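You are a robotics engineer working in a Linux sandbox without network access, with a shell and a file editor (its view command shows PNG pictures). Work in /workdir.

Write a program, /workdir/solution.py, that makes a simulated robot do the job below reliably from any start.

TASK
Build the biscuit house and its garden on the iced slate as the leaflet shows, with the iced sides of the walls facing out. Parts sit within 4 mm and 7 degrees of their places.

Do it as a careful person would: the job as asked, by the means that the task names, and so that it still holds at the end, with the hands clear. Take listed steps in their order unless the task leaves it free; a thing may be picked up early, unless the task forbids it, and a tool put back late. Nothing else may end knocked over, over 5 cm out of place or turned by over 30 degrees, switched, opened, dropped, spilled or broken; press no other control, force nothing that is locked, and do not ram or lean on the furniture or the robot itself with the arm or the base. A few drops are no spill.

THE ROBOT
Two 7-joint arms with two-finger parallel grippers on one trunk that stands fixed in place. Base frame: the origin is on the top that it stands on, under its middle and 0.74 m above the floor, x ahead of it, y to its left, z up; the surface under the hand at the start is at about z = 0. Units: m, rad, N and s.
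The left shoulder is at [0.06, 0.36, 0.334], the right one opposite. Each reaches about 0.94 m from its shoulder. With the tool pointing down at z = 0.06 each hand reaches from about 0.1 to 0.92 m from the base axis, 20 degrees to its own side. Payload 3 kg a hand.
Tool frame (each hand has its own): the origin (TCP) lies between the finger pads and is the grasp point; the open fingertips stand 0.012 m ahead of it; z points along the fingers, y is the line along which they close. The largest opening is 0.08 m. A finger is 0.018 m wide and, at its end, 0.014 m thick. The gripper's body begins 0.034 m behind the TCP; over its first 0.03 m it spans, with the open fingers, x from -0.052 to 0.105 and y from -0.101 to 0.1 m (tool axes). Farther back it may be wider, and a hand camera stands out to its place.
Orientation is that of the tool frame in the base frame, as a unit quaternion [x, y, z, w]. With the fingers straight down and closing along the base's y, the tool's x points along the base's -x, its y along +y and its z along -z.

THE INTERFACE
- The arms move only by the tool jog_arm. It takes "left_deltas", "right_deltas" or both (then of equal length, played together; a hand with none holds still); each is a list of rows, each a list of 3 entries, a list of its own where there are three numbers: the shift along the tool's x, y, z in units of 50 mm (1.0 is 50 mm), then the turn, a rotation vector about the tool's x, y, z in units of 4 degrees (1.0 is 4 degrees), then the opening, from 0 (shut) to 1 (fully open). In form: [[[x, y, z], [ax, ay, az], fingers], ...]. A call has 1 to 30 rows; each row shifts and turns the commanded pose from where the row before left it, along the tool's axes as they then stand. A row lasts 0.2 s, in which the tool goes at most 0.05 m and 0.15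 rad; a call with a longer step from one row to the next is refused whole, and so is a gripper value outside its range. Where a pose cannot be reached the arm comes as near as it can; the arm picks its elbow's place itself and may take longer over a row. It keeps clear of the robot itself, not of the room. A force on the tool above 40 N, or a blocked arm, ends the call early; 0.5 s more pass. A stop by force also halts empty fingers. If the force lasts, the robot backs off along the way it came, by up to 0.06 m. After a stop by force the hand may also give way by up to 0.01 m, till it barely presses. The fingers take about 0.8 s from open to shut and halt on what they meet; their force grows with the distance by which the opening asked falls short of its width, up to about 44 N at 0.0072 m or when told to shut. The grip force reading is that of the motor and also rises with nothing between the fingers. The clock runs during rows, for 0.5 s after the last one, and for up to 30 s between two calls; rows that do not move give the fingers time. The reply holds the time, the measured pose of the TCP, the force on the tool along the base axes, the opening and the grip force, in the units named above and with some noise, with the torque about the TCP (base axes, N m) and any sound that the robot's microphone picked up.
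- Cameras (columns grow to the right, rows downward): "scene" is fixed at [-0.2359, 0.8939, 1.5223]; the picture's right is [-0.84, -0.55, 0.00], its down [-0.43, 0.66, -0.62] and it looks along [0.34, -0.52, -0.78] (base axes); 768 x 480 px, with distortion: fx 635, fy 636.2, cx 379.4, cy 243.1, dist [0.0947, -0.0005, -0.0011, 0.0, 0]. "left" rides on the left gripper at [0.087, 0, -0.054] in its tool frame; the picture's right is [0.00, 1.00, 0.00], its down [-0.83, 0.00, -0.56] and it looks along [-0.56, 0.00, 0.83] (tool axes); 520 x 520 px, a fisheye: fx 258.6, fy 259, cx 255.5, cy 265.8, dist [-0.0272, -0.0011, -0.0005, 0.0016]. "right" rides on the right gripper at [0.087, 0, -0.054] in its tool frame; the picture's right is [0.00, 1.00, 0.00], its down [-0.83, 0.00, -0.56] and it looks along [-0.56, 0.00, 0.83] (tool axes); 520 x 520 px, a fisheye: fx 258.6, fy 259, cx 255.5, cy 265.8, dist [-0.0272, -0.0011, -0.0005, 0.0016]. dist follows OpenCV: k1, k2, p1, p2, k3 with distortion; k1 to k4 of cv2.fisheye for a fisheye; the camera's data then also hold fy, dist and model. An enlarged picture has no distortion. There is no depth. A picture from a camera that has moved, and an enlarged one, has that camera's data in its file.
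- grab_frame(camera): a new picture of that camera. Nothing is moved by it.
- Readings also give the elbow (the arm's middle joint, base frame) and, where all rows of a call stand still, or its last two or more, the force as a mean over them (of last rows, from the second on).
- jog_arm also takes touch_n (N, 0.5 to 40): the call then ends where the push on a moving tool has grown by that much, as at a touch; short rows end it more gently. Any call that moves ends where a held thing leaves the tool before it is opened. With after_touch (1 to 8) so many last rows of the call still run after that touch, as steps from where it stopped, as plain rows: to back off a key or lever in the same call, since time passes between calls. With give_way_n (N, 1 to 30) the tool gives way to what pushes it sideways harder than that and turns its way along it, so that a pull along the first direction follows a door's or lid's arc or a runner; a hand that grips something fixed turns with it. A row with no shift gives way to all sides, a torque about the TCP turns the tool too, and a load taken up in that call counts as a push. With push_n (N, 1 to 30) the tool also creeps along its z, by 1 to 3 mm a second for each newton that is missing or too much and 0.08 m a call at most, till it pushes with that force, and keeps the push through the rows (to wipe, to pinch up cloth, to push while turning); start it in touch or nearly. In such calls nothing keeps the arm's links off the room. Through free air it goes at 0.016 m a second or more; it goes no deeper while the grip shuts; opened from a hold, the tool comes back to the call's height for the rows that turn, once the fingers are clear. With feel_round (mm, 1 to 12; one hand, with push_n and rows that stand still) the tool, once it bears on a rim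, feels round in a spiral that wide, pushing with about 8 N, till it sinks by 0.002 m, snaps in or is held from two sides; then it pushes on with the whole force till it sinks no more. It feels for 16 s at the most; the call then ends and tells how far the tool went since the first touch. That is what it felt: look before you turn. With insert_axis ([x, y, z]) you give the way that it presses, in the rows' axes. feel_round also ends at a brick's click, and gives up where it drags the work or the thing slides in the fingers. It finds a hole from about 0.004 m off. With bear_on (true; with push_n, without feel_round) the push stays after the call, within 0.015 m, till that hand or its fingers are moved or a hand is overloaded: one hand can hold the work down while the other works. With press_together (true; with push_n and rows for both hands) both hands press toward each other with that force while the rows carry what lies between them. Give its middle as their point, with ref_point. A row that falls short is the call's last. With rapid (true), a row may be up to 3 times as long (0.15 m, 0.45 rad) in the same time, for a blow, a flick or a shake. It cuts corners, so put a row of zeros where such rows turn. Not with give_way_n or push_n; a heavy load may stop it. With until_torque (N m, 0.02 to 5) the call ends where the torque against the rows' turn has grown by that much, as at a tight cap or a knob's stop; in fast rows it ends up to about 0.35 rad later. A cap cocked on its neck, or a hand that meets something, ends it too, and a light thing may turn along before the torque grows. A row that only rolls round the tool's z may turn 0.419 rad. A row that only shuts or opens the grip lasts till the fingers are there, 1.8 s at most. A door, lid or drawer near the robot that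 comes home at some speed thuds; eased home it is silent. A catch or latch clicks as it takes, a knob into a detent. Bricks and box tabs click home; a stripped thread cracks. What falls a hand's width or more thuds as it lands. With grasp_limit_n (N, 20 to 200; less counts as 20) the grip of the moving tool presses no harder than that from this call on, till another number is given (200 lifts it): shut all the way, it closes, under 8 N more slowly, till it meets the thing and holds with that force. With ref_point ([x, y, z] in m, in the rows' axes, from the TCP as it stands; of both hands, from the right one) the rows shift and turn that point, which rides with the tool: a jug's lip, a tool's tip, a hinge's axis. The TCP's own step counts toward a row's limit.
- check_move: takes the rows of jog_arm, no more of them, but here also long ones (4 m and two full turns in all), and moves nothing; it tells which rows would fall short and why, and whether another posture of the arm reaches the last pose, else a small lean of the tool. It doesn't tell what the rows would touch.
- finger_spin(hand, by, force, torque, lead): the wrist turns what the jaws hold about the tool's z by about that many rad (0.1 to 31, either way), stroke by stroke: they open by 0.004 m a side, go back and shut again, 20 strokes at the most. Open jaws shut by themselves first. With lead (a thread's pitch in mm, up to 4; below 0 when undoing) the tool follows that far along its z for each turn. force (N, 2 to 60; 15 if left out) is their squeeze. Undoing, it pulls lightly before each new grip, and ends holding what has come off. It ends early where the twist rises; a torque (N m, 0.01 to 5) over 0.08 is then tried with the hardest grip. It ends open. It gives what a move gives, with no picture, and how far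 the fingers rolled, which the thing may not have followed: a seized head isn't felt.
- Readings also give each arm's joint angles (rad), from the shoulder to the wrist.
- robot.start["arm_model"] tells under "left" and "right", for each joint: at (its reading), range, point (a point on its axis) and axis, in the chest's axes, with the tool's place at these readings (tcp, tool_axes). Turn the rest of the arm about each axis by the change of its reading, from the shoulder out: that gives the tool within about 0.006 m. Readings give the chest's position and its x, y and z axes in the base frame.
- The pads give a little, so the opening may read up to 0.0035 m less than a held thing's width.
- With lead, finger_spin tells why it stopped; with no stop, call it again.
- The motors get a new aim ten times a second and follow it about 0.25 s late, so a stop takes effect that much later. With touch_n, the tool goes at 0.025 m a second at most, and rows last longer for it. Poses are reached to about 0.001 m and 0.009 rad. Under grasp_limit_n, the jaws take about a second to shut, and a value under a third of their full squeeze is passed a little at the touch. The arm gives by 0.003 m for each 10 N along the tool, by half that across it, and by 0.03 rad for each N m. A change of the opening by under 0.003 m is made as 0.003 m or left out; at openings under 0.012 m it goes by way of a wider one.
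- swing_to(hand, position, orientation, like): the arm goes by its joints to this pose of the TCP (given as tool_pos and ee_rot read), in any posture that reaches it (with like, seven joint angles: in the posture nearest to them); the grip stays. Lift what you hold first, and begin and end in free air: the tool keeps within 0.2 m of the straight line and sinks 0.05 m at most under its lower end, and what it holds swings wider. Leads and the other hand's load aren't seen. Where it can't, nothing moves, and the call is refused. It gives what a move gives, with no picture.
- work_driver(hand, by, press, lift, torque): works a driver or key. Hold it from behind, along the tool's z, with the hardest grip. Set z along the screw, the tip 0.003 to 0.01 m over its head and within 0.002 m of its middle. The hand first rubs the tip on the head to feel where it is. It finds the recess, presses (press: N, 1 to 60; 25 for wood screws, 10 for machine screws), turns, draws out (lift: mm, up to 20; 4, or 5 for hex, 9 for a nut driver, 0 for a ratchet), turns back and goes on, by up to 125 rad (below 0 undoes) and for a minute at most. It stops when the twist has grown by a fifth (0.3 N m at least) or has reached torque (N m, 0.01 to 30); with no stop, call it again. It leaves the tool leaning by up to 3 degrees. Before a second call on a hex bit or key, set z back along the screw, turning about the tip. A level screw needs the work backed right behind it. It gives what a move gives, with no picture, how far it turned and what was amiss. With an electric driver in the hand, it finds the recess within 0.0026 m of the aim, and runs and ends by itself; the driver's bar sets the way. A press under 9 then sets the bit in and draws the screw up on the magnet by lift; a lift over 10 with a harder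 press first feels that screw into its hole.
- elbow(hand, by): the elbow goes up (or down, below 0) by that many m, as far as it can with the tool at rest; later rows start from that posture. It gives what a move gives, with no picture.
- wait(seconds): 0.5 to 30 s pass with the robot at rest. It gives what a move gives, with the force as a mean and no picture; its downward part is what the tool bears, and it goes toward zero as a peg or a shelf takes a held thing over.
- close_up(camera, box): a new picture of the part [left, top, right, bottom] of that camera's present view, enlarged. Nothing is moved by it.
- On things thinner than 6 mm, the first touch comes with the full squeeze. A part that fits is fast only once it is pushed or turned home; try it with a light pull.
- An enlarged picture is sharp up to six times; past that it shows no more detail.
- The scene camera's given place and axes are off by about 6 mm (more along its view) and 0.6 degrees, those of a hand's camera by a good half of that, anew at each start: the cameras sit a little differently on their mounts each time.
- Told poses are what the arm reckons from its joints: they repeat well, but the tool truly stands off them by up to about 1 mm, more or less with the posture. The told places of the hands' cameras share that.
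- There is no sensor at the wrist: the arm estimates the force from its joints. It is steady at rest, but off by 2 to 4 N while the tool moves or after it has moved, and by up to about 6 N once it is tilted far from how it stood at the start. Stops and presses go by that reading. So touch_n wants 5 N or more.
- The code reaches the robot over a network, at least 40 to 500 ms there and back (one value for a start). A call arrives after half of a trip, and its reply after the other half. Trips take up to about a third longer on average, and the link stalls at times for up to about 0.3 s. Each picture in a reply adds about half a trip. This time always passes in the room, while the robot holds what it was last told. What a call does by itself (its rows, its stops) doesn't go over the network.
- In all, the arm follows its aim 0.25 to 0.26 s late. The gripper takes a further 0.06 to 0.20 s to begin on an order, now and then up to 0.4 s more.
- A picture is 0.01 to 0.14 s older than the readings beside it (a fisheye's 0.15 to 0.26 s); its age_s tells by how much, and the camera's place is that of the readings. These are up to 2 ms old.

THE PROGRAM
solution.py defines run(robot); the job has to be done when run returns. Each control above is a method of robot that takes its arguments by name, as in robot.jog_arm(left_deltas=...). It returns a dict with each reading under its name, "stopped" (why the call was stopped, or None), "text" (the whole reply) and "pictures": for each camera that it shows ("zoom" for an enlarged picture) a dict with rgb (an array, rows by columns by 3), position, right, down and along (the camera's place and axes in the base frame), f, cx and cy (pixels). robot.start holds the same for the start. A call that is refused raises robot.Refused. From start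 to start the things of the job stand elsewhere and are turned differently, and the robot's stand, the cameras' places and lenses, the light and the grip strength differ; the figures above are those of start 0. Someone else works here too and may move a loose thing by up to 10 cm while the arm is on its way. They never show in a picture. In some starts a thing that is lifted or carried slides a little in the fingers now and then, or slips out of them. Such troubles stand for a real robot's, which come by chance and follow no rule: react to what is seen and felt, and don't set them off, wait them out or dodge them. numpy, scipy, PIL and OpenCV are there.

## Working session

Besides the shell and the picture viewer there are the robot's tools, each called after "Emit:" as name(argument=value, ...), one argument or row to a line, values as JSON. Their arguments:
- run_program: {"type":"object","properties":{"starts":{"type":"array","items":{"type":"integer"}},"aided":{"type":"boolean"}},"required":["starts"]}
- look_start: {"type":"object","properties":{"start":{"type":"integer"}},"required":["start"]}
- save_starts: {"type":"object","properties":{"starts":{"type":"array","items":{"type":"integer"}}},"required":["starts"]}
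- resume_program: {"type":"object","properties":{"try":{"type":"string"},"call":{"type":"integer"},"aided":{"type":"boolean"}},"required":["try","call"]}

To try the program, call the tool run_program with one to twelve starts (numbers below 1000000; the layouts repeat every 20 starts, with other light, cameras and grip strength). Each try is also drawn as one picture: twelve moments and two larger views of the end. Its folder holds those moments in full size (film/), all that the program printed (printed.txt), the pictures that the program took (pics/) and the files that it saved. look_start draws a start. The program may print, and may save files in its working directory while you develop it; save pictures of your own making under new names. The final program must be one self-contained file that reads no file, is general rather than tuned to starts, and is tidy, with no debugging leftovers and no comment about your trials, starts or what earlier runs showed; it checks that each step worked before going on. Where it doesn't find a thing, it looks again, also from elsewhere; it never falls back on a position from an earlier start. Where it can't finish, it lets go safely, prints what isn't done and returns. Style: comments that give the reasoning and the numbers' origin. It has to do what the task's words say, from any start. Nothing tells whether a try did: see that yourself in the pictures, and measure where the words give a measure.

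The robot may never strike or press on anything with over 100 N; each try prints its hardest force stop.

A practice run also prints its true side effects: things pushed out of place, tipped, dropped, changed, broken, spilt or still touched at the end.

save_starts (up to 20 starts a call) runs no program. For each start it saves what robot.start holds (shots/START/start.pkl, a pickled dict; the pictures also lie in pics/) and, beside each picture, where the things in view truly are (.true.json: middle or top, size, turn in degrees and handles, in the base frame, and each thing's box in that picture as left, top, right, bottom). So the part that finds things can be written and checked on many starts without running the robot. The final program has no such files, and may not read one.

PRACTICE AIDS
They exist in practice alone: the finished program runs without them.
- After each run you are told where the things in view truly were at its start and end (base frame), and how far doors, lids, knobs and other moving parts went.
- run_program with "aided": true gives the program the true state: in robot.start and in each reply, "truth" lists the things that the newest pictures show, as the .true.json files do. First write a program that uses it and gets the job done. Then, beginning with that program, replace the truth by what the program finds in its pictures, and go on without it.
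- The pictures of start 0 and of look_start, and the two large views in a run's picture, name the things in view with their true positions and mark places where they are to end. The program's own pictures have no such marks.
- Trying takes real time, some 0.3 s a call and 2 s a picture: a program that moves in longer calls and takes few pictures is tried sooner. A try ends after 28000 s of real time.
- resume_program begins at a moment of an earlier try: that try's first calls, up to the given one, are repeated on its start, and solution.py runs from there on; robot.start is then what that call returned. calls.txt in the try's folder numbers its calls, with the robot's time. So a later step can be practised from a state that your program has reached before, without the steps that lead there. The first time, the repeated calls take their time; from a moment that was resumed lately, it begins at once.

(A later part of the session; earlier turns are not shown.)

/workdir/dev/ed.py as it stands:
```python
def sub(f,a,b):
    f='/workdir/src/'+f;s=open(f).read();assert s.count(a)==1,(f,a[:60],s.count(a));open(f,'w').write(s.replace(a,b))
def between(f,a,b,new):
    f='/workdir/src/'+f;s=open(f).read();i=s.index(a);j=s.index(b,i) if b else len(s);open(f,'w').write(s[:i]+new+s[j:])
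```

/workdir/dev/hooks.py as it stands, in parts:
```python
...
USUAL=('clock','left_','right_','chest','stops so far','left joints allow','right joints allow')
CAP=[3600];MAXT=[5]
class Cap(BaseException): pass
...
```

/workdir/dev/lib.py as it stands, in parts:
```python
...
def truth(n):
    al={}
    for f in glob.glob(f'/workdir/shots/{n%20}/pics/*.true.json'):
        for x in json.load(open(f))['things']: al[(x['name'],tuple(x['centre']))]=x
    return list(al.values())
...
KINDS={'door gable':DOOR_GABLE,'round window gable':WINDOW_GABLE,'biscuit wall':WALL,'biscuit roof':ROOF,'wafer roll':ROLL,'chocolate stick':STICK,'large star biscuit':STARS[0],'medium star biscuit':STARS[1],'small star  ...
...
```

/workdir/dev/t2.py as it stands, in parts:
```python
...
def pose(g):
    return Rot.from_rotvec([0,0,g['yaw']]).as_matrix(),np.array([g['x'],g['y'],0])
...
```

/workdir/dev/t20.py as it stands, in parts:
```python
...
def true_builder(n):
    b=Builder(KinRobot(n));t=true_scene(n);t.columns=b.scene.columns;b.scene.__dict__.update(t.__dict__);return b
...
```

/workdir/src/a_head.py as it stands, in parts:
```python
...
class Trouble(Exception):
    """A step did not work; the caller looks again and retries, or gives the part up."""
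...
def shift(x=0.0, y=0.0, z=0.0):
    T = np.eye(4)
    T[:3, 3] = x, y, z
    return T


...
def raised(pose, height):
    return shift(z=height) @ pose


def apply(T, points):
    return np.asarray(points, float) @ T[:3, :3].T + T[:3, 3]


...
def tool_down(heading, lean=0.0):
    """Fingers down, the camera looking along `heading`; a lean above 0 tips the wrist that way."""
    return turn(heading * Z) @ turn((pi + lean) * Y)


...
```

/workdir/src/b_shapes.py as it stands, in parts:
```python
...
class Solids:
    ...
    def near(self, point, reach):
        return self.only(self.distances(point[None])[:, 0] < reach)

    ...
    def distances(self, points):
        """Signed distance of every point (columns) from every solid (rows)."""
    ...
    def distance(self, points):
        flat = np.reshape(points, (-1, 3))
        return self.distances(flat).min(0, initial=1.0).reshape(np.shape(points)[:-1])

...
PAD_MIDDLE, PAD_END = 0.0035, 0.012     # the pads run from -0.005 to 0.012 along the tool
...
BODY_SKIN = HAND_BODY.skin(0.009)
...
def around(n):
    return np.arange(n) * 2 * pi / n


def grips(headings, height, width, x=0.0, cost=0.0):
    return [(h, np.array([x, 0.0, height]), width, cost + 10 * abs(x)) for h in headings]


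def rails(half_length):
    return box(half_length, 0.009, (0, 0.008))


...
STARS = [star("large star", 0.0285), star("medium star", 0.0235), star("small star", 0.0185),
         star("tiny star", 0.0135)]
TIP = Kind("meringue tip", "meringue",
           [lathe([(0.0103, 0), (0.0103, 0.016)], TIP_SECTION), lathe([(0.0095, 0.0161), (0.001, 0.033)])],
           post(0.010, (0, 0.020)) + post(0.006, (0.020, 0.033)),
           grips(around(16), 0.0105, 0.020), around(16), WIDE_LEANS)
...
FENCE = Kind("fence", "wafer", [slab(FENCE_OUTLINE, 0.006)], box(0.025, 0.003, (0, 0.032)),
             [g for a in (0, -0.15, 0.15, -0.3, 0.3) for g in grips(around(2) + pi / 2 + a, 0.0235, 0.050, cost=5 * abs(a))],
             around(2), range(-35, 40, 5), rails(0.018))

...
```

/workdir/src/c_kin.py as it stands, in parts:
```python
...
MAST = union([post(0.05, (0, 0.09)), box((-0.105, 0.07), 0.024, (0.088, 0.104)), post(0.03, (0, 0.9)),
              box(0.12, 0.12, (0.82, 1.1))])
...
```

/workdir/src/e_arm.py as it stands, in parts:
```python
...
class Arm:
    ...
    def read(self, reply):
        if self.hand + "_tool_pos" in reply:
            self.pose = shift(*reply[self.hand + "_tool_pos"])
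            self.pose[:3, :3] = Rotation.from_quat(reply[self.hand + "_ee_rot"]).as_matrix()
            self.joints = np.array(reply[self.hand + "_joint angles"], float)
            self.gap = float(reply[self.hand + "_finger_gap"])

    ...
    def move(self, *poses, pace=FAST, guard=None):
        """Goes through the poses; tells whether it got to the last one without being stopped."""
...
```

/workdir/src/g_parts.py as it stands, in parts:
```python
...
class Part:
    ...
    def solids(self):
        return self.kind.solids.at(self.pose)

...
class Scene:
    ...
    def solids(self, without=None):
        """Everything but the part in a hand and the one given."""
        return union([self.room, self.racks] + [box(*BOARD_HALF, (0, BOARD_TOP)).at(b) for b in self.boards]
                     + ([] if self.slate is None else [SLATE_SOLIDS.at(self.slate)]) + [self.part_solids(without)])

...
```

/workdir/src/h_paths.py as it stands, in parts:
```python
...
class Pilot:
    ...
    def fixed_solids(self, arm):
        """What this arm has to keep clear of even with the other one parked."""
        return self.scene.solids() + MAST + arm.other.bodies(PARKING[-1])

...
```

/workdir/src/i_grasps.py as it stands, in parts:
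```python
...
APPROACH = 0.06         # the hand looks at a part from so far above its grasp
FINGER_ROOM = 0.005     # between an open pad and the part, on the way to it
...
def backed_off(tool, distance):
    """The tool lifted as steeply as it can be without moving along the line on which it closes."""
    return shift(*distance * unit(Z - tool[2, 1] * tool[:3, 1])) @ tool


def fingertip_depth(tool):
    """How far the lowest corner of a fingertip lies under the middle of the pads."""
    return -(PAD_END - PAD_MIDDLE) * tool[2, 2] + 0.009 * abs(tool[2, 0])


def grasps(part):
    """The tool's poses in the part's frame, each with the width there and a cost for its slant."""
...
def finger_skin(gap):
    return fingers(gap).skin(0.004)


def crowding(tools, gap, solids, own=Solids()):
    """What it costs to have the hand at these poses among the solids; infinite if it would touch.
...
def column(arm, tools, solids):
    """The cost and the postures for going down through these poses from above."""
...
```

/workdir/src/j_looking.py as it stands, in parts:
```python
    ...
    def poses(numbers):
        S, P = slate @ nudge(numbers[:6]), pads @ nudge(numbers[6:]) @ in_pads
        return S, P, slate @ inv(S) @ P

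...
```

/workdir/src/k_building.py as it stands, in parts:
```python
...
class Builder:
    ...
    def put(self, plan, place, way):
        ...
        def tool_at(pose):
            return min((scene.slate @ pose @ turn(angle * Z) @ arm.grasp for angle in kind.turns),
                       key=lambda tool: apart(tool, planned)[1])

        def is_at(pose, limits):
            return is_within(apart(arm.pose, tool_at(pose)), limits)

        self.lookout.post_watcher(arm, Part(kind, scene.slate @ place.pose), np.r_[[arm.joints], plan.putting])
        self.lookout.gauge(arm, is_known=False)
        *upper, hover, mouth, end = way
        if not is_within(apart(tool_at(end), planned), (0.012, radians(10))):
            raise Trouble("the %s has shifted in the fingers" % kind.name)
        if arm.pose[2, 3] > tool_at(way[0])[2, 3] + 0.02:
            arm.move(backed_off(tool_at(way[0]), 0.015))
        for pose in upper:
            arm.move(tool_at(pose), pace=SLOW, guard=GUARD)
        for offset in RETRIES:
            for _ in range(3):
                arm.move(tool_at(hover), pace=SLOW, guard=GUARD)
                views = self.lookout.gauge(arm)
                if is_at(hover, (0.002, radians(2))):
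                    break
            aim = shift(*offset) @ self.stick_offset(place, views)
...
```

```bash
cd /workdir && export OMP_NUM_THREADS=1 && cat > dev/t43.py <<'E'
__name__='x';exec(open('/workdir/dev/t20.py').read())
def takes(b,p):
    sc=b.scene;S=sc.solids(without=p)+sc.columns;out={a.hand:[] for a in b.arms};nc=0;n=0
    for G,w,c in grasps(p):
        n+=1
        tk=[backed_off(p.pose@G,d) for d in(APPROACH,.025,0)];cr=crowding(tk[1:],w+2*FINGER_ROOM,S,p.solids)
        if np.isinf(cr):continue
        nc+=1
        for a in b.arms:
            k=column(a,tk[::2],b.pilot.fixed_solids(a))[0];T=p.pose@G
            if np.isfinite(k): out[a.hand].append((round(c+cr+k,1),round(c,1),round(cr,1),round(k,1),round(math.degrees(math.atan2(-T[1,0],-T[0,0]))),round(math.degrees(math.acos(-T[2,2])))))
    print(p.kind.name,p.pose[:3,3].round(3),n,nc)
    for h in out: print('  ',h,len(out[h]),[tuple(map(float,x)) for x in sorted(out[h])[:4]])
for n,k in ((7,STARS[1]),(8,STARS[1]),(14,STARS[1]),(17,STARS[3]),(11,TIP),(19,STARS[1]),(0,STARS[3]),(9,STARS[3])):
    b=true_builder(n)
    for pl in b.places:
        p=[p for p in b.scene.parts if p.kind is pl.kind and not p.place][0]
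        if pl.kind is k: print(n,end=' ');takes(b,p);break
        p.pose=b.scene.slate@pl.pose;p.place=pl
E
python dev/t43.py
```

```text
7 medium star [ 0.237 -0.427  0.001] 216 0
   left 0 []
   right 0 []
8 medium star [ 0.212 -0.448  0.001] 216 0
   left 0 []
   right 0 []
14 medium star [ 0.183 -0.427  0.001] 216 0
   left 0 []
   right 0 []
17 tiny star [ 0.23 -0.45  0.01] 216 92
   left 0 []
   right 2 [(4.8, 1.1, 2.8, 0.9, 30.0, 50.0), (5.6, 2.7, 2.4, 0.5, -15.0, 40.0)]
11 meringue tip [ 0.438 -0.503  0.01 ] 17 2
   left 0 []
   right 2 [(6.4, 4.6, 1.6, 0.1, -58.0, 10.0), (7.5, 5.7, 1.6, 0.3, -58.0, 20.0)]
19 medium star [ 0.276 -0.427  0.001] 216 13
   left 6 [(2.8, 0.2, 0.6, 2.0, -107.0, 20.0), (3.1, 0.7, 1.4, 1.0, 73.0, 40.0), (4.7, 2.7, 1.7, 0.3, 88.0, 40.0), (5.9, 2.7, 1.3, 1.9, 58.0, 40.0)]
   right 2 [(5.0, 2.7, 1.3, 1.0, 58.0, 40.0), (6.0, 2.0, 0.5, 3.4, -77.0, 10.0)]
0 tiny star [ 0.211 -0.532  0.001] 216 9
   left 0 []
   right 3 [(6.0, 2.0, 0.8, 3.2, -101.0, 10.0), (6.8, 2.0, 0.7, 4.1, -86.0, 10.0), (6.9, 0.0, 1.3, 5.5, -71.0, 10.0)]
9 tiny star [ 0.265 -0.44   0.001] 216 6
   left 2 [(4.9, 2.7, 1.4, 0.7, 92.0, 40.0), (5.0, 2.7, 1.6, 0.6, 77.0, 40.0)]
   right 0 []
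```

```bash
cd /workdir && export OMP_NUM_THREADS=1 && cat > dev/t44.py <<'E'
__name__='x';exec(open('/workdir/dev/t20.py').read())
for n,k in ((7,STARS[1]),(14,STARS[1]),(11,TIP)):
    b=true_builder(n);sc=b.scene
    for pl in b.places:
        p=[p for p in b.scene.parts if p.kind is pl.kind and not p.place][0]
        if pl.kind is k:break
        p.pose=b.scene.slate@pl.pose;p.place=pl
    print(n,p.pose[:3,3].round(3),[x[:2,3].round(3) for x in sc.boards],[x for x in truth(n) if KINDS.get(x['name']) is k][0]['tilt'])
    S=(sc.solids(without=p)+sc.columns).near(p.pose[:3,3],.25);seen={}
    for G,w,c in grasps(p):
        T=p.pose@G
        for nm,sk in (('fing',finger_skin(round(w+.01,3))),('body',BODY_SKIN)):
            d=S.distances(apply(T,sk)).min(1)
            for i in np.where(d<(.001 if nm=='fing' else .003))[0]: seen[nm,i]=seen.get((nm,i),0)+1
    for (nm,i),c in sorted(seen.items(),key=lambda x:-x[1])[:6]: print('  ',nm,c,S.poses[i,:3,3].round(3),S.halves[i].round(3))
E
python dev/t44.py; python - <<'E'
import cv2,numpy as np
ims=[cv2.imread(f'/workdir/shots/{n}/pics/000_right.png') for n in (7,14,11)]
cv2.imwrite('/workdir/pics/m.png',np.hstack(ims))
E
```

```text
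7 [ 0.237 -0.427  0.001] [array([0.359, 0.35 ]), array([ 0.36, -0.25])] 0
   body 192 [ 0.5   -0.984  0.054] [1.    0.496 0.054]
   body 110 [ 0.06 -0.36  0.2 ] [0.085 0.085 0.2  ]
   body 59 [ 0.5   -1.015  0.14 ] [1.    0.465 0.14 ]
   body 24 [ 0.    0.   -0.05] [1.2  1.2  0.05]
   body 14 [ 0.36  -0.25   0.005] [0.14  0.13  0.005]
   fing 12 [ 0.5   -0.984  0.054] [1.    0.496 0.054]
14 [ 0.183 -0.427  0.001] [array([0.359, 0.35 ]), array([ 0.36, -0.25])] 0
   body 192 [ 0.5   -0.984  0.054] [1.    0.496 0.054]
   body 188 [ 0.06 -0.36  0.2 ] [0.085 0.085 0.2  ]
   fing 66 [ 0.06 -0.36  0.2 ] [0.085 0.085 0.2  ]
   body 61 [ 0.5   -1.015  0.14 ] [1.    0.465 0.14 ]
   body 24 [ 0.    0.   -0.05] [1.2  1.2  0.05]
   fing 11 [ 0.5   -0.984  0.054] [1.    0.496 0.054]
11 [ 0.438 -0.503  0.01 ] [array([0.359, 0.25 ]), array([ 0.36, -0.35])] 89
   body 15 [ 0.5   -1.084  0.054] [1.    0.496 0.054]
   body 9 [ 0.648 -0.37   0.022] [0.103 0.11  0.022]
   body 7 [ 0.5   -1.115  0.14 ] [1.    0.465 0.14 ]
   body 5 [ 0.    0.   -0.05] [1.2  1.2  0.05]
```

View /workdir/pics/m.png

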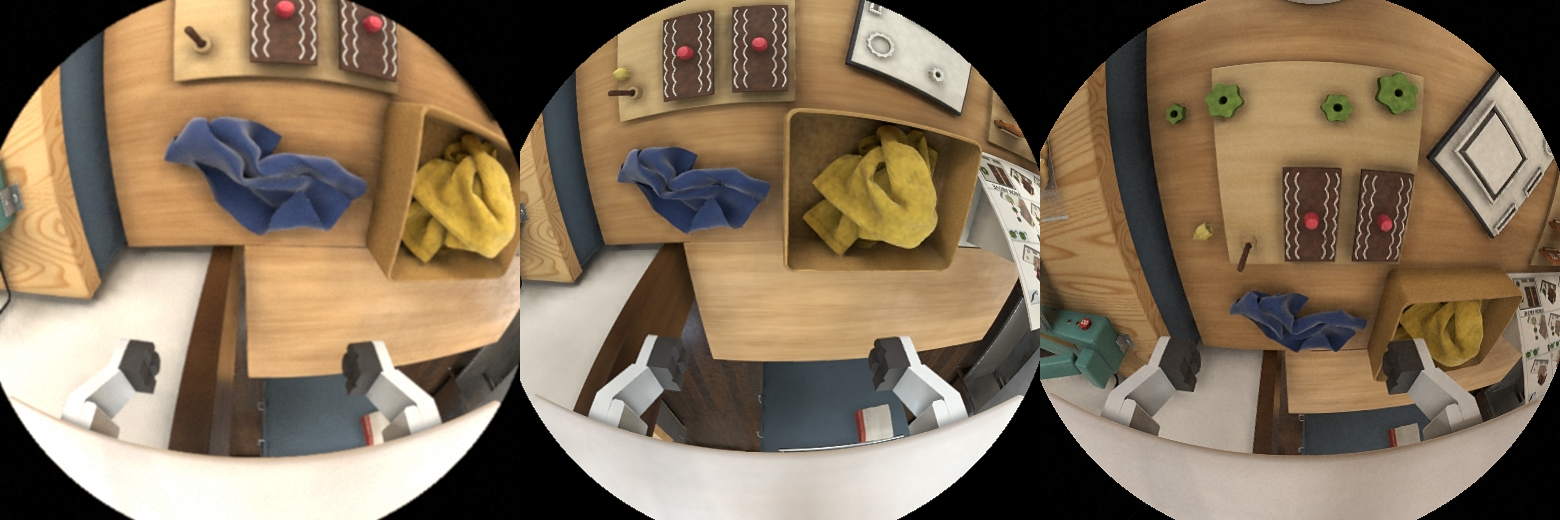

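```bash
cd /workdir && export OMP_NUM_THREADS=1 && tail -qn1 runs/015_start*/log.txt; grep -h "== FILL" runs/015_start6/log.txt; python - <<'E'
import collections
t=collections.Counter();n=collections.Counter();last=0;lc=0;c=collections.Counter()
for l in open('/workdir/runs/015_start6/trace.txt'):
    w=l.split();t[w[3]]+=int(w[2])-last;n[w[3]]+=1;last=int(w[2]);c[w[3]]+=float(w[1])-lc;lc=float(w[1])
for k in t:print(k,n[k],t[k],round(c[k]))
E
```

```text
 694 END real 3149 cpu 199
 416 END real 2059 cpu 162
 804 END real 3201 cpu 225
 655 END real 2796 cpu 216
 674 END real 2724 cpu 226
 787 END real 3607 cpu 478
  59 == FILL round window gable clock 93.4 real 285
  86 == FILL door gable clock 171.3 real 467
 145 == FILL wall clock 279.9 real 729
 177 == FILL wall clock 339.0 real 893
 231 == FILL roof clock 439.8 real 1137
 268 == FILL roof clock 505.1 real 1304
 401 == FILL wall clock 784.1 real 2205
 481 == FILL wall clock 928.0 real 2498
 561 == FILL wall clock 1072.8 real 2793
 641 == FILL wall clock 1217.7 real 3092
 721 == FILL wall clock 1361.8 real 3371
swing_to 217 1812 988
wait 148 317 192
grab_frame 127 234 0
close_up 171 292 0
jog_arm 123 952 305
```

```bash
cd /workdir && export OMP_NUM_THREADS=1 && cat > dev/t45.py <<'E'
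__name__='x';exec(open('/workdir/dev/t20.py').read())
b=true_builder(10);sc=b.scene
for pl in b.places:
    p=[p for p in sc.parts if p.kind is pl.kind and not p.place][0]
    if pl.kind is FENCE:break
    p.pose=sc.slate@pl.pose;p.place=pl
S=sc.solids(without=p);out=[]
for face in (0,1):
 for a in (np.radians(np.arange(-30,31,10)) if not face else [0]):
  for h in around(2):
   for lean in np.radians(np.arange(-60,61,5)):
    for x in ((0,) if not face else (-.0125,0,.0125)):
     for z in (.0235,.028,.033):
      pads=shift(x,0,z)@tool_down(h+a+(0 if face else pi/2),lean);pads=raised(pads,fingertip_depth(pads)-(PAD_END-PAD_MIDDLE));G=pads@shift(z=-PAD_MIDDLE)
      T=sc.slate@pl.pose@G;sk=apply(T,BODY_SKIN[::2])
      d=S.near(T[:3,3],.15).distance(sk).min();m=MAST.distance(sk).min()
      if d>0 and m>0:out.append((round(min(d,m)*1000,1),face,round(math.degrees(a)),round(math.degrees(h)),round(math.degrees(lean)),x,z,round(d*1000,1),round(m*1000,1),[round(float(column(A,[raised(T,.02),T],b.pilot.fixed_solids(A))[0]),1) for A in b.arms]))
for o in sorted(out,reverse=True)[:25]:print([float(x) if not isinstance(x,list) else x for x in o])
E
python dev/t45.py
```

```text
[10.0, 0.0, -20.0, 0.0, -10.0, 0.0, 0.033, 10.0, 12.2, [0.7, 0.4]]
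[8.4, 0.0, -30.0, 180.0, 15.0, 0.0, 0.033, 8.4, 17.6, [1.4, 1.1]]
[7.8, 0.0, -20.0, 0.0, -10.0, 0.0, 0.028, 7.8, 10.7, [0.7, 0.4]]
[7.6, 0.0, -30.0, 180.0, 20.0, 0.0, 0.033, 15.3, 7.6, [2.2, 2.2]]
[7.6, 0.0, -30.0, 180.0, 20.0, 0.0, 0.028, 10.8, 7.6, [2.2, 2.4]]
[7.2, 0.0, -30.0, 180.0, 20.0, 0.0, 0.0235, 7.2, 7.6, [2.2, 2.4]]
[6.3, 0.0, -10.0, 0.0, -5.0, 0.0, 0.033, 6.3, 9.6, [0.7, 0.7]]
[6.0, 0.0, -10.0, 0.0, -10.0, 0.0, 0.033, 10.8, 6.0, [0.7, 0.4]]
[6.0, 0.0, -20.0, 0.0, -15.0, 0.0, 0.033, 16.9, 6.0, [1.0, 0.8]]
[5.7, 0.0, -20.0, 0.0, -10.0, 0.0, 0.0235, 5.7, 10.6, [0.7, 0.4]]
[5.6, 0.0, -20.0, 0.0, -15.0, 0.0, 0.028, 14.5, 5.6, [1.0, 0.8]]
[5.6, 0.0, -20.0, 0.0, -15.0, 0.0, 0.0235, 12.6, 5.6, [1.0, 0.8]]
[4.7, 0.0, -10.0, 180.0, 5.0, 0.0, 0.033, 5.9, 4.7, [0.7, 0.7]]
[4.2, 0.0, -20.0, 180.0, 10.0, 0.0, 0.033, 4.2, 11.9, [0.7, 0.4]]
[4.2, 0.0, -30.0, 0.0, -20.0, 0.0, 0.0235, 20.5, 4.2, [2.3, 2.8]]
[3.9, 0.0, -20.0, 180.0, 15.0, 0.0, 0.033, 10.8, 3.9, [0.9, 0.8]]
[3.9, 0.0, -20.0, 180.0, 15.0, 0.0, 0.028, 6.9, 3.9, [0.9, 0.8]]
[3.8, 0.0, 0.0, 0.0, 0.0, 0.0, 0.033, 6.7, 3.8, [0.7, 0.6]]
[3.8, 0.0, -30.0, 0.0, -10.0, 0.0, 0.033, 12.3, 3.8, [1.1, 0.4]]
[3.5, 0.0, -30.0, 0.0, -15.0, 0.0, 0.033, 19.2, 3.5, [1.5, 1.2]]
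[3.5, 0.0, -30.0, 0.0, -15.0, 0.0, 0.028, 16.3, 3.5, [1.5, 1.1]]
[3.5, 0.0, -30.0, 0.0, -15.0, 0.0, 0.0235, 13.7, 3.5, [1.5, 1.1]]
[3.4, 0.0, -30.0, 180.0, 15.0, 0.0, 0.028, 3.4, 15.3, [1.4, 1.2]]
[3.3, 0.0, 0.0, 0.0, 5.0, 0.0, 0.033, 3.3, 7.5, [0.8, 0.6]]
[3.3, 0.0, -20.0, 180.0, 15.0, 0.0, 0.0235, 3.3, 3.7, [0.9, 0.8]]
```

```bash
cd /workdir && export OMP_NUM_THREADS=1 && python - <<'E'
import sys;sys.path.insert(0,'dev')
from ed import *
between('b_shapes.py',"             [g for a in (0, -0.15","             around(2), range(-35",'''             [g for a in np.radians([0, -10, 10, -20, 20]) for height in (0.0235, 0.028)
              for g in grips(around(2) + pi / 2 + a, height, 0.050, cost=5 * abs(a) + 100 * (height - 0.0235))],
''')
sub('b_shapes.py','range(-35, 40, 5), rails(0.018)','range(-30, 35, 5), rails(0.018)')
sub('k_building.py','''        if arm.pose[2, 3] > tool_at(way[0])[2, 3] + 0.02:
            arm.move(backed_off(tool_at(way[0]), 0.015))
''','''        if arm.pose[2, 3] > tool_at(way[0])[2, 3] + 0.02 and not arm.move(backed_off(tool_at(way[0]), 0.015)):
            raise Trouble("the way down to the slate is blocked")
''')
E
sed -i 's/CAP=\[3600\];MAXT=\[5\]/CAP=[5200];MAXT=[4]/' dev/hooks.py; python dev/t20.py 10 16; sh dev/mk.sh
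```

```text
10 53 tiny s l 2.5/-20 (g0.2 c0.6,0.4 k1.2,0.1); fence r 4.2/-10 (g2.2 c0.0,1.4 k0.2,0.4)
16 51 
```

Emit:
run_program(
  starts=[2,3,4,5,6,10,13,16],
)

```text
start 2: the program ran to its end; ended at 944 s after 514 calls; force stops 0; side effects: none; picture: runs/016_start2/film.png
truly, at the start (base frame, m): iced slate middle [0.279, -0.038, 0.014], turned 95.0 degrees; door gable middle [0.395, 0.302, 0.054], turned -90.0 degrees; biscuit wall middle [0.395, 0.173, 0.036], turned -90.0 degrees; biscuit roof middle [0.42, -0.265, 0.031], turned -90.0 degrees; biscuit fence middle [0.325, 0.338, 0.026], turned -90.0 degrees; round window gable middle [0.46, 0.302, 0.054], turned -90.0 degrees; biscuit wall middle [0.46, 0.173, 0.036], turned -90.0 degrees; biscuit roof middle [0.42, -0.36, 0.031], turned -90.0 degrees; biscuit fence middle [0.325, 0.258, 0.026], turned -90.0 degrees; wafer roll middle [0.259, 0.295, 0.024], turned 0.0 degrees; chocolate stick middle [0.46, -0.445, 0.046], turned -90.0 degrees; large star biscuit middle [0.289, -0.237, 0.016], turned 88.0 degrees; medium star biscuit middle [0.28, -0.393, 0.016], turned -90.0 degrees; small star biscuit middle [0.28, -0.332, 0.016], turned -90.0 degrees; tiny star biscuit middle [0.256, -0.534, 0.006], turned -76.0 degrees; meringue tip middle [0.495, -0.454, 0.027], turned -161.0 degrees
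truly, at the end (base frame, m): iced slate middle [0.279, -0.038, 0.014], turned 95.0 degrees; door gable middle [0.307, -0.078, 0.06], turned 95.0 degrees; biscuit wall middle [0.431, 0.209, 0.021], turned -125.0 degrees; biscuit roof middle [0.42, -0.265, 0.031], turned -90.0 degrees; biscuit fence middle [0.325, 0.338, 0.026], turned -90.0 degrees; round window gable middle [0.206, -0.086, 0.06], turned -85.0 degrees; biscuit wall middle [0.253, -0.036, 0.042], turned -175.0 degrees; biscuit roof middle [0.42, -0.36, 0.031], turned -90.0 degrees; biscuit fence middle [0.325, 0.258, 0.026], turned -90.0 degrees; wafer roll middle [0.259, 0.295, 0.024], turned 0.0 degrees; sugar snowman middle [0.17, 0.259, 0.024], turned 124.0 degrees; chocolate stick middle [0.46, -0.445, 0.046], turned -90.0 degrees; large star biscuit middle [0.289, -0.237, 0.016], turned 88.0 degrees; medium star biscuit middle [0.28, -0.393, 0.016], turned -90.0 degrees; small star biscuit middle [0.28, -0.332, 0.016], turned -90.0 degrees; tiny star biscuit middle [0.256, -0.534, 0.006], turned -76.0 degrees
Looking again: it slipped out of the fingers.
Looking again: no wall was found.
Looking again: no wall was found.
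Looking again: no wall was found.
Looking again: no wall was found.
dev cap

start 3: the program ran to its end; ended at 1059 s after 588 calls; force stops 0; side effects: none; picture: runs/016_start3/film.png
truly, at the start (base frame, m): iced slate middle [0.344, 0.045, 0.014], turned -92.0 degrees; door gable middle [0.393, 0.395, 0.054], turned -92.0 degrees; biscuit wall middle [0.388, 0.267, 0.036], turned -92.0 degrees; biscuit roof middle [0.42, -0.165, 0.031], turned -90.0 degrees; biscuit fence middle [0.324, 0.434, 0.026], turned -92.0 degrees; round window gable middle [0.458, 0.393, 0.054], turned -92.0 degrees; biscuit wall middle [0.453, 0.264, 0.036], turned -92.0 degrees; biscuit roof middle [0.42, -0.26, 0.031], turned -90.0 degrees; biscuit fence middle [0.321, 0.354, 0.026], turned -92.0 degrees; wafer roll middle [0.256, 0.394, 0.024], turned -2.0 degrees; sugar snowman middle [0.35, 0.31, 0.034], turned -4.0 degrees; chocolate stick middle [0.46, -0.345, 0.046], turned -90.0 degrees; large star biscuit middle [0.281, -0.138, 0.016], turned -73.0 degrees; medium star biscuit middle [0.28, -0.293, 0.016], turned -90.0 degrees; small star biscuit middle [0.28, -0.232, 0.016], turned -90.0 degrees; tiny star biscuit middle [0.26, -0.351, 0.016], turned -147.0 degrees
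truly, at the end (base frame, m): iced slate middle [0.344, 0.045, 0.014], turned -92.0 degrees; door gable middle [0.322, 0.088, 0.06], turned -93.0 degrees; biscuit wall middle [0.374, 0.133, 0.042], turned 178.0 degrees; biscuit roof middle [0.37, 0.046, 0.094], turned -92.0 degrees; biscuit fence middle [0.324, 0.434, 0.026], turned -92.0 degrees; round window gable middle [0.421, 0.084, 0.06], turned 87.0 degrees; biscuit wall middle [0.369, 0.039, 0.042], turned -2.0 degrees; biscuit roof middle [0.371, 0.125, 0.094], turned -92.0 degrees; biscuit fence middle [0.321, 0.354, 0.026], turned -92.0 degrees; wafer roll middle [0.256, 0.393, 0.024], turned -2.0 degrees; sugar snowman middle [0.35, 0.31, 0.034], turned -4.0 degrees; chocolate stick middle [0.46, -0.345, 0.046], turned -90.0 degrees; large star biscuit middle [0.281, -0.138, 0.016], turned -73.0 degrees; medium star biscuit middle [0.28, -0.293, 0.016], turned -90.0 degrees; small star biscuit middle [0.28, -0.232, 0.016], turned -90.0 degrees; tiny star biscuit middle [0.26, -0.351, 0.016], turned -147.0 degrees
Looking again: the way to the wafer roll is blocked.
Looking again: the way to the wafer roll is blocked.
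Looking again: the way to the wafer roll is blocked.
Looking again: the way to the wafer roll is blocked.
Looking again: the way to the wafer roll is blocked.
dev cap

start 4: the program ran to its end; ended at 928 s after 538 calls; force stops 0; side effects: none; picture: runs/016_start4/film.png
truly, at the start (base frame, m): iced slate middle [0.322, 0.051, 0.014], turned -23.0 degrees; door gable middle [0.39, 0.401, 0.054], turned -92.0 degrees; biscuit wall middle [0.387, 0.272, 0.036], turned -92.0 degrees; biscuit roof middle [0.42, -0.165, 0.031], turned -90.0 degrees; biscuit fence middle [0.321, 0.439, 0.026], turned -92.0 degrees; round window gable middle [0.455, 0.399, 0.054], turned -92.0 degrees; biscuit wall middle [0.452, 0.27, 0.036], turned -92.0 degrees; biscuit roof middle [0.42, -0.26, 0.031], turned -90.0 degrees; biscuit fence middle [0.319, 0.359, 0.026], turned -92.0 degrees; wafer roll middle [0.254, 0.397, 0.024], turned -2.0 degrees; chocolate stick middle [0.46, -0.345, 0.046], turned -90.0 degrees; large star biscuit middle [0.28, -0.16, 0.016], turned -90.0 degrees; medium star biscuit middle [0.28, -0.293, 0.016], turned -90.0 degrees; small star biscuit middle [0.28, -0.232, 0.016], turned -90.0 degrees; tiny star biscuit middle [0.28, -0.35, 0.016], turned -90.0 degrees; meringue tip middle [0.404, -0.349, 0.027], turned 149.0 degrees
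truly, at the end (base frame, m): iced slate middle [0.322, 0.051, 0.014], turned -23.0 degrees; door gable middle [0.273, 0.045, 0.06], turned -23.0 degrees; biscuit wall middle [0.25, 0.108, 0.042], turned -113.0 degrees; biscuit roof middle [0.329, 0.076, 0.094], turned 157.0 degrees; biscuit fence middle [0.321, 0.439, 0.026], turned -92.0 degrees; round window gable middle [0.312, 0.138, 0.06], turned 157.0 degrees; biscuit wall middle [0.336, 0.073, 0.042], turned 67.0 degrees; biscuit roof middle [0.257, 0.107, 0.094], turned -23.0 degrees; biscuit fence middle [0.319, 0.359, 0.026], turned -92.0 degrees; wafer roll middle [0.254, 0.397, 0.024], turned -2.0 degrees; sugar snowman middle [0.222, 0.284, 0.034], turned 10.0 degrees; chocolate stick middle [0.46, -0.345, 0.046], turned -90.0 degrees; large star biscuit middle [0.28, -0.16, 0.016], turned -90.0 degrees; medium star biscuit middle [0.28, -0.293, 0.016], turned -90.0 degrees; small star biscuit middle [0.28, -0.232, 0.016], turned -90.0 degrees; tiny star biscuit middle [0.28, -0.35, 0.016], turned -90.0 degrees
Looking again: the round window gable has shifted in the fingers.
Looking again: it slipped out of the fingers.
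Looking again: the way to the wafer roll is blocked.
Looking again: the way to the wafer roll is blocked.
Looking again: the way to the wafer roll is blocked.
dev cap

start 5: the program ran to its end; ended at 855 s after 517 calls; force stops 0; side effects: none; picture: runs/016_start5/film.png
truly, at the start (base frame, m): iced slate middle [0.339, -0.048, 0.014], turned 91.0 degrees; door gable middle [0.395, 0.302, 0.054], turned -90.0 degrees; biscuit wall middle [0.395, 0.173, 0.036], turned -90.0 degrees; biscuit roof middle [0.42, -0.265, 0.031], turned -90.0 degrees; biscuit fence middle [0.325, 0.338, 0.026], turned -90.0 degrees; round window gable middle [0.46, 0.302, 0.054], turned -90.0 degrees; biscuit wall middle [0.46, 0.173, 0.036], turned -90.0 degrees; biscuit roof middle [0.42, -0.36, 0.031], turned -90.0 degrees; biscuit fence middle [0.325, 0.258, 0.026], turned -90.0 degrees; wafer roll middle [0.259, 0.295, 0.024], turned 0.0 degrees; sugar snowman middle [0.243, 0.164, 0.034], turned 28.0 degrees; chocolate stick middle [0.46, -0.445, 0.046], turned -90.0 degrees; large star biscuit middle [0.266, -0.25, 0.016], turned -73.0 degrees; medium star biscuit middle [0.28, -0.393, 0.016], turned -90.0 degrees; small star biscuit middle [0.264, -0.323, 0.016], turned -147.0 degrees; tiny star biscuit middle [0.235, -0.529, 0.006], turned -132.0 degrees
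truly, at the end (base frame, m): iced slate middle [0.339, -0.048, 0.014], turned 91.0 degrees; door gable middle [0.364, -0.089, 0.06], turned 91.0 degrees; biscuit wall middle [0.316, -0.137, 0.042], turned 1.0 degrees; biscuit roof middle [0.314, -0.05, 0.094], turned 91.0 degrees; biscuit fence middle [0.326, 0.338, 0.026], turned -90.0 degrees; round window gable middle [0.264, -0.09, 0.06], turned -90.0 degrees; biscuit wall middle [0.314, -0.043, 0.042], turned -179.0 degrees; biscuit roof middle [0.315, -0.129, 0.094], turned -89.0 degrees; biscuit fence middle [0.326, 0.258, 0.026], turned -90.0 degrees; wafer roll middle [0.259, 0.295, 0.024], turned 0.0 degrees; sugar snowman middle [0.243, 0.164, 0.034], turned 28.0 degrees; chocolate stick middle [0.46, -0.445, 0.046], turned -90.0 degrees; large star biscuit middle [0.266, -0.25, 0.016], turned -73.0 degrees; medium star biscuit middle [0.28, -0.393, 0.016], turned -90.0 degrees; small star biscuit middle [0.264, -0.323, 0.016], turned -147.0 degrees; tiny star biscuit middle [0.235, -0.529, 0.006], turned -132.0 degrees
Looking again: the way to the wafer roll is blocked.
Looking again: the way to the wafer roll is blocked.
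Looking again: the way to the wafer roll is blocked.
Looking again: the way to the wafer roll is blocked.
Looking again: the way to the wafer roll is blocked.
dev cap

start 6: the program ran to its end; ended at 1109 s after 576 calls; force stops 0; side effects: none; picture: runs/016_start6/film.png
truly, at the start (base frame, m): iced slate middle [0.333, 0.065, 0.014], turned -92.0 degrees; door gable middle [0.395, 0.402, 0.054], turned -90.0 degrees; biscuit wall middle [0.395, 0.273, 0.036], turned -90.0 degrees; biscuit roof middle [0.42, -0.165, 0.031], turned -90.0 degrees; biscuit fence middle [0.325, 0.438, 0.026], turned -90.0 degrees; round window gable middle [0.46, 0.402, 0.054], turned -90.0 degrees; biscuit wall middle [0.46, 0.273, 0.036], turned -90.0 degrees; biscuit roof middle [0.42, -0.26, 0.031], turned -90.0 degrees; biscuit fence middle [0.325, 0.358, 0.026], turned -90.0 degrees; wafer roll middle [0.259, 0.395, 0.024], turned 0.0 degrees; sugar snowman middle [0.32, 0.499, 0.024], turned -10.0 degrees; chocolate stick middle [0.46, -0.345, 0.046], turned -90.0 degrees; large star biscuit middle [0.284, -0.123, 0.016], turned 92.0 degrees; medium star biscuit middle [0.28, -0.293, 0.016], turned -90.0 degrees; small star biscuit middle [0.265, -0.231, 0.016], turned 146.0 degrees; tiny star biscuit middle [0.28, -0.35, 0.016], turned -90.0 degrees
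truly, at the end (base frame, m): iced slate middle [0.333, 0.065, 0.014], turned -92.0 degrees; door gable middle [0.31, 0.108, 0.06], turned -91.0 degrees; biscuit wall middle [0.359, 0.06, 0.042], turned -2.0 degrees; biscuit roof middle [0.36, 0.145, 0.094], turned 88.0 degrees; biscuit fence middle [0.325, 0.438, 0.026], turned -90.0 degrees; round window gable middle [0.41, 0.105, 0.06], turned 88.0 degrees; biscuit wall middle [0.36, 0.152, 0.042], turned 178.0 degrees; biscuit roof middle [0.358, 0.067, 0.094], turned -92.0 degrees; biscuit fence middle [0.325, 0.358, 0.026], turned -90.0 degrees; wafer roll middle [0.259, 0.395, 0.024], turned 0.0 degrees; sugar snowman middle [0.32, 0.499, 0.024], turned -10.0 degrees; chocolate stick middle [0.46, -0.345, 0.046], turned -90.0 degrees; large star biscuit middle [0.284, -0.123, 0.016], turned 92.0 degrees; medium star biscuit middle [0.28, -0.293, 0.016], turned -90.0 degrees; small star biscuit middle [0.265, -0.231, 0.016], turned 146.0 degrees; tiny star biscuit middle [0.28, -0.35, 0.016], turned -90.0 degrees
Looking again: the way to the wafer roll is blocked.
Looking again: the way to the wafer roll is blocked.
Looking again: the way to the wafer roll is blocked.
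Looking again: the way to the wafer roll is blocked.
Looking again: the way to the wafer roll is blocked.
dev cap

start 10: the program ran to its end; ended at 1021 s after 537 calls; force stops 0; side effects: none; picture: runs/016_start10/film.png
truly, at the start (base frame, m): iced slate middle [0.266, 0.06, 0.014], turned -22.0 degrees; door gable middle [0.395, 0.402, 0.054], turned -90.0 degrees; biscuit wall middle [0.395, 0.273, 0.036], turned -90.0 degrees; biscuit roof middle [0.42, -0.165, 0.031], turned -90.0 degrees; biscuit fence middle [0.325, 0.438, 0.026], turned -90.0 degrees; round window gable middle [0.46, 0.402, 0.054], turned -90.0 degrees; biscuit wall middle [0.46, 0.273, 0.036], turned -90.0 degrees; biscuit roof middle [0.42, -0.26, 0.031], turned -90.0 degrees; biscuit fence middle [0.325, 0.358, 0.026], turned -90.0 degrees; wafer roll middle [0.259, 0.395, 0.024], turned 0.0 degrees; sugar snowman middle [0.35, 0.278, 0.034], turned -5.0 degrees; chocolate stick middle [0.46, -0.345, 0.046], turned -90.0 degrees; large star biscuit middle [0.28, -0.16, 0.016], turned -90.0 degrees; medium star biscuit middle [0.28, -0.293, 0.016], turned -90.0 degrees; small star biscuit middle [0.28, -0.232, 0.016], turned -90.0 degrees; tiny star biscuit middle [0.28, -0.418, 0.006], turned -46.0 degrees
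truly, at the end (base frame, m): iced slate middle [0.266, 0.06, 0.014], turned -22.0 degrees; door gable middle [0.218, 0.053, 0.06], turned -22.0 degrees; biscuit wall middle [0.28, 0.082, 0.042], turned 68.0 degrees; biscuit roof middle [0.273, 0.084, 0.094], turned 158.0 degrees; biscuit fence middle [0.325, 0.438, 0.026], turned -90.0 degrees; round window gable middle [0.255, 0.146, 0.06], turned 159.0 degrees; biscuit roof middle [0.2, 0.114, 0.094], turned -22.0 degrees; biscuit fence middle [0.325, 0.358, 0.026], turned -90.0 degrees; wafer roll middle [0.259, 0.395, 0.024], turned 0.0 degrees; sugar snowman middle [0.35, 0.278, 0.034], turned -5.0 degrees; chocolate stick middle [0.46, -0.345, 0.046], turned -90.0 degrees; large star biscuit middle [0.28, -0.16, 0.016], turned -90.0 degrees; medium star biscuit middle [0.28, -0.293, 0.016], turned -90.0 degrees; small star biscuit middle [0.28, -0.232, 0.016], turned -90.0 degrees; tiny star biscuit middle [0.28, -0.418, 0.006], turned -46.0 degrees; meringue tip middle [0.419, -0.345, 0.027], turned 135.0 degrees
Looking again: the way to the wafer roll is blocked.
Looking again: the way to the wafer roll is blocked.
Looking again: the way to the wafer roll is blocked.
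Looking again: the way to the wafer roll is blocked.
Looking again: the way to the wafer roll is blocked.
dev cap

start 13: the program ran to its end; ended at 985 s after 603 calls; force stops 1, the hardest at 40 N; side effects: none; picture: runs/016_start13/film.png
truly, at the start (base frame, m): iced slate middle [0.292, 0.06, 0.014], turned 1.0 degrees; door gable middle [0.395, 0.402, 0.054], turned -90.0 degrees; biscuit wall middle [0.395, 0.273, 0.036], turned -90.0 degrees; biscuit roof middle [0.42, -0.165, 0.031], turned -90.0 degrees; biscuit fence middle [0.325, 0.438, 0.026], turned -90.0 degrees; round window gable middle [0.46, 0.402, 0.054], turned -90.0 degrees; biscuit wall middle [0.46, 0.273, 0.036], turned -90.0 degrees; biscuit roof middle [0.42, -0.26, 0.031], turned -90.0 degrees; biscuit fence middle [0.325, 0.358, 0.026], turned -90.0 degrees; wafer roll middle [0.259, 0.395, 0.024], turned 0.0 degrees; sugar snowman middle [0.307, 0.501, 0.024], turned 80.0 degrees; chocolate stick middle [0.46, -0.345, 0.046], turned -90.0 degrees; large star biscuit middle [0.265, -0.117, 0.015], turned -157.0 degrees; medium star biscuit middle [0.28, -0.293, 0.016], turned -90.0 degrees; small star biscuit middle [0.28, -0.232, 0.016], turned -90.0 degrees; meringue tip middle [0.316, -0.357, 0.027], turned -175.0 degrees
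truly, at the end (base frame, m): iced slate middle [0.292, 0.06, 0.014], turned 1.0 degrees; door gable middle [0.251, 0.03, 0.06], turned 1.0 degrees; biscuit wall middle [0.293, 0.087, 0.042], turned 91.0 degrees; biscuit roof middle [0.324, 0.078, 0.066], turned 111.0 degrees; biscuit fence middle [0.325, 0.438, 0.026], turned -90.0 degrees; round window gable middle [0.248, 0.135, 0.06], turned -178.0 degrees; biscuit wall middle [0.204, 0.084, 0.042], turned -89.0 degrees; biscuit roof middle [0.42, -0.26, 0.031], turned -90.0 degrees; biscuit fence middle [0.326, 0.358, 0.026], turned -90.0 degrees; wafer roll middle [0.259, 0.395, 0.024], turned 0.0 degrees; sugar snowman middle [0.307, 0.501, 0.024], turned 80.0 degrees; chocolate stick middle [0.46, -0.345, 0.046], turned -90.0 degrees; large star biscuit middle [0.265, -0.117, 0.015], turned -157.0 degrees; medium star biscuit middle [0.28, -0.293, 0.016], turned -90.0 degrees; small star biscuit middle [0.28, -0.232, 0.016], turned -90.0 degrees; tiny star biscuit middle [0.263, -0.424, 0.006], turned 55.0 degrees
Looking again: the right arm was stopped on its way.
Looking again: it slipped out of the fingers.
Looking again: no door gable was found.
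Looking again: no door gable was found.
Looking again: no door gable was found.
dev cap

start 16: the program ran to its end; ended at 1177 s after 550 calls; force stops 0; side effects: none; picture: runs/016_start16/film.png
truly, at the start (base frame, m): iced slate middle [0.264, 0.073, 0.014], turned 12.0 degrees; door gable middle [0.395, 0.402, 0.054], turned -90.0 degrees; biscuit wall middle [0.395, 0.273, 0.036], turned -90.0 degrees; biscuit roof middle [0.42, -0.165, 0.031], turned -90.0 degrees; biscuit fence middle [0.325, 0.438, 0.026], turned -90.0 degrees; round window gable middle [0.46, 0.402, 0.054], turned -90.0 degrees; biscuit wall middle [0.46, 0.273, 0.036], turned -90.0 degrees; biscuit roof middle [0.42, -0.26, 0.031], turned -90.0 degrees; biscuit fence middle [0.325, 0.358, 0.026], turned -90.0 degrees; wafer roll middle [0.259, 0.395, 0.024], turned 0.0 degrees; chocolate stick middle [0.46, -0.345, 0.046], turned -90.0 degrees; large star biscuit middle [0.251, -0.139, 0.016], turned -161.0 degrees; medium star biscuit middle [0.28, -0.293, 0.016], turned -90.0 degrees; small star biscuit middle [0.28, -0.232, 0.016], turned -90.0 degrees; tiny star biscuit middle [0.279, -0.368, 0.016], turned -130.0 degrees; meringue tip middle [0.319, -0.203, 0.027], turned 1.0 degrees
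truly, at the end (base frame, m): iced slate middle [0.264, 0.073, 0.014], turned 12.0 degrees; door gable middle [0.229, 0.041, 0.06], turned 12.0 degrees; biscuit wall middle [0.264, 0.099, 0.042], turned 102.0 degrees; biscuit roof middle [0.18, 0.083, 0.094], turned 12.0 degrees; biscuit fence middle [0.324, 0.438, 0.026], turned -90.0 degrees; round window gable middle [0.208, 0.14, 0.06], turned -168.0 degrees; biscuit roof middle [0.257, 0.098, 0.094], turned 12.0 degrees; biscuit fence middle [0.324, 0.358, 0.026], turned -90.0 degrees; wafer roll middle [0.258, 0.395, 0.024], turned 0.0 degrees; sugar snowman middle [0.189, 0.28, 0.024], turned 28.0 degrees; chocolate stick middle [0.46, -0.345, 0.046], turned -90.0 degrees; large star biscuit middle [0.251, -0.139, 0.016], turned -161.0 degrees; medium star biscuit middle [0.28, -0.293, 0.016], turned -90.0 degrees; small star biscuit middle [0.28, -0.232, 0.016], turned -90.0 degrees; tiny star biscuit middle [0.279, -0.368, 0.016], turned -130.0 degrees; meringue tip middle [0.319, -0.203, 0.027], turned 1.0 degrees
Looking again: the way to the wafer roll is blocked.
Looking again: the way to the wafer roll is blocked.
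Looking again: the way to the wafer roll is blocked.
Looking again: the way to the wafer roll is blocked.
Looking again: the way to the wafer roll is blocked.
dev cap
```

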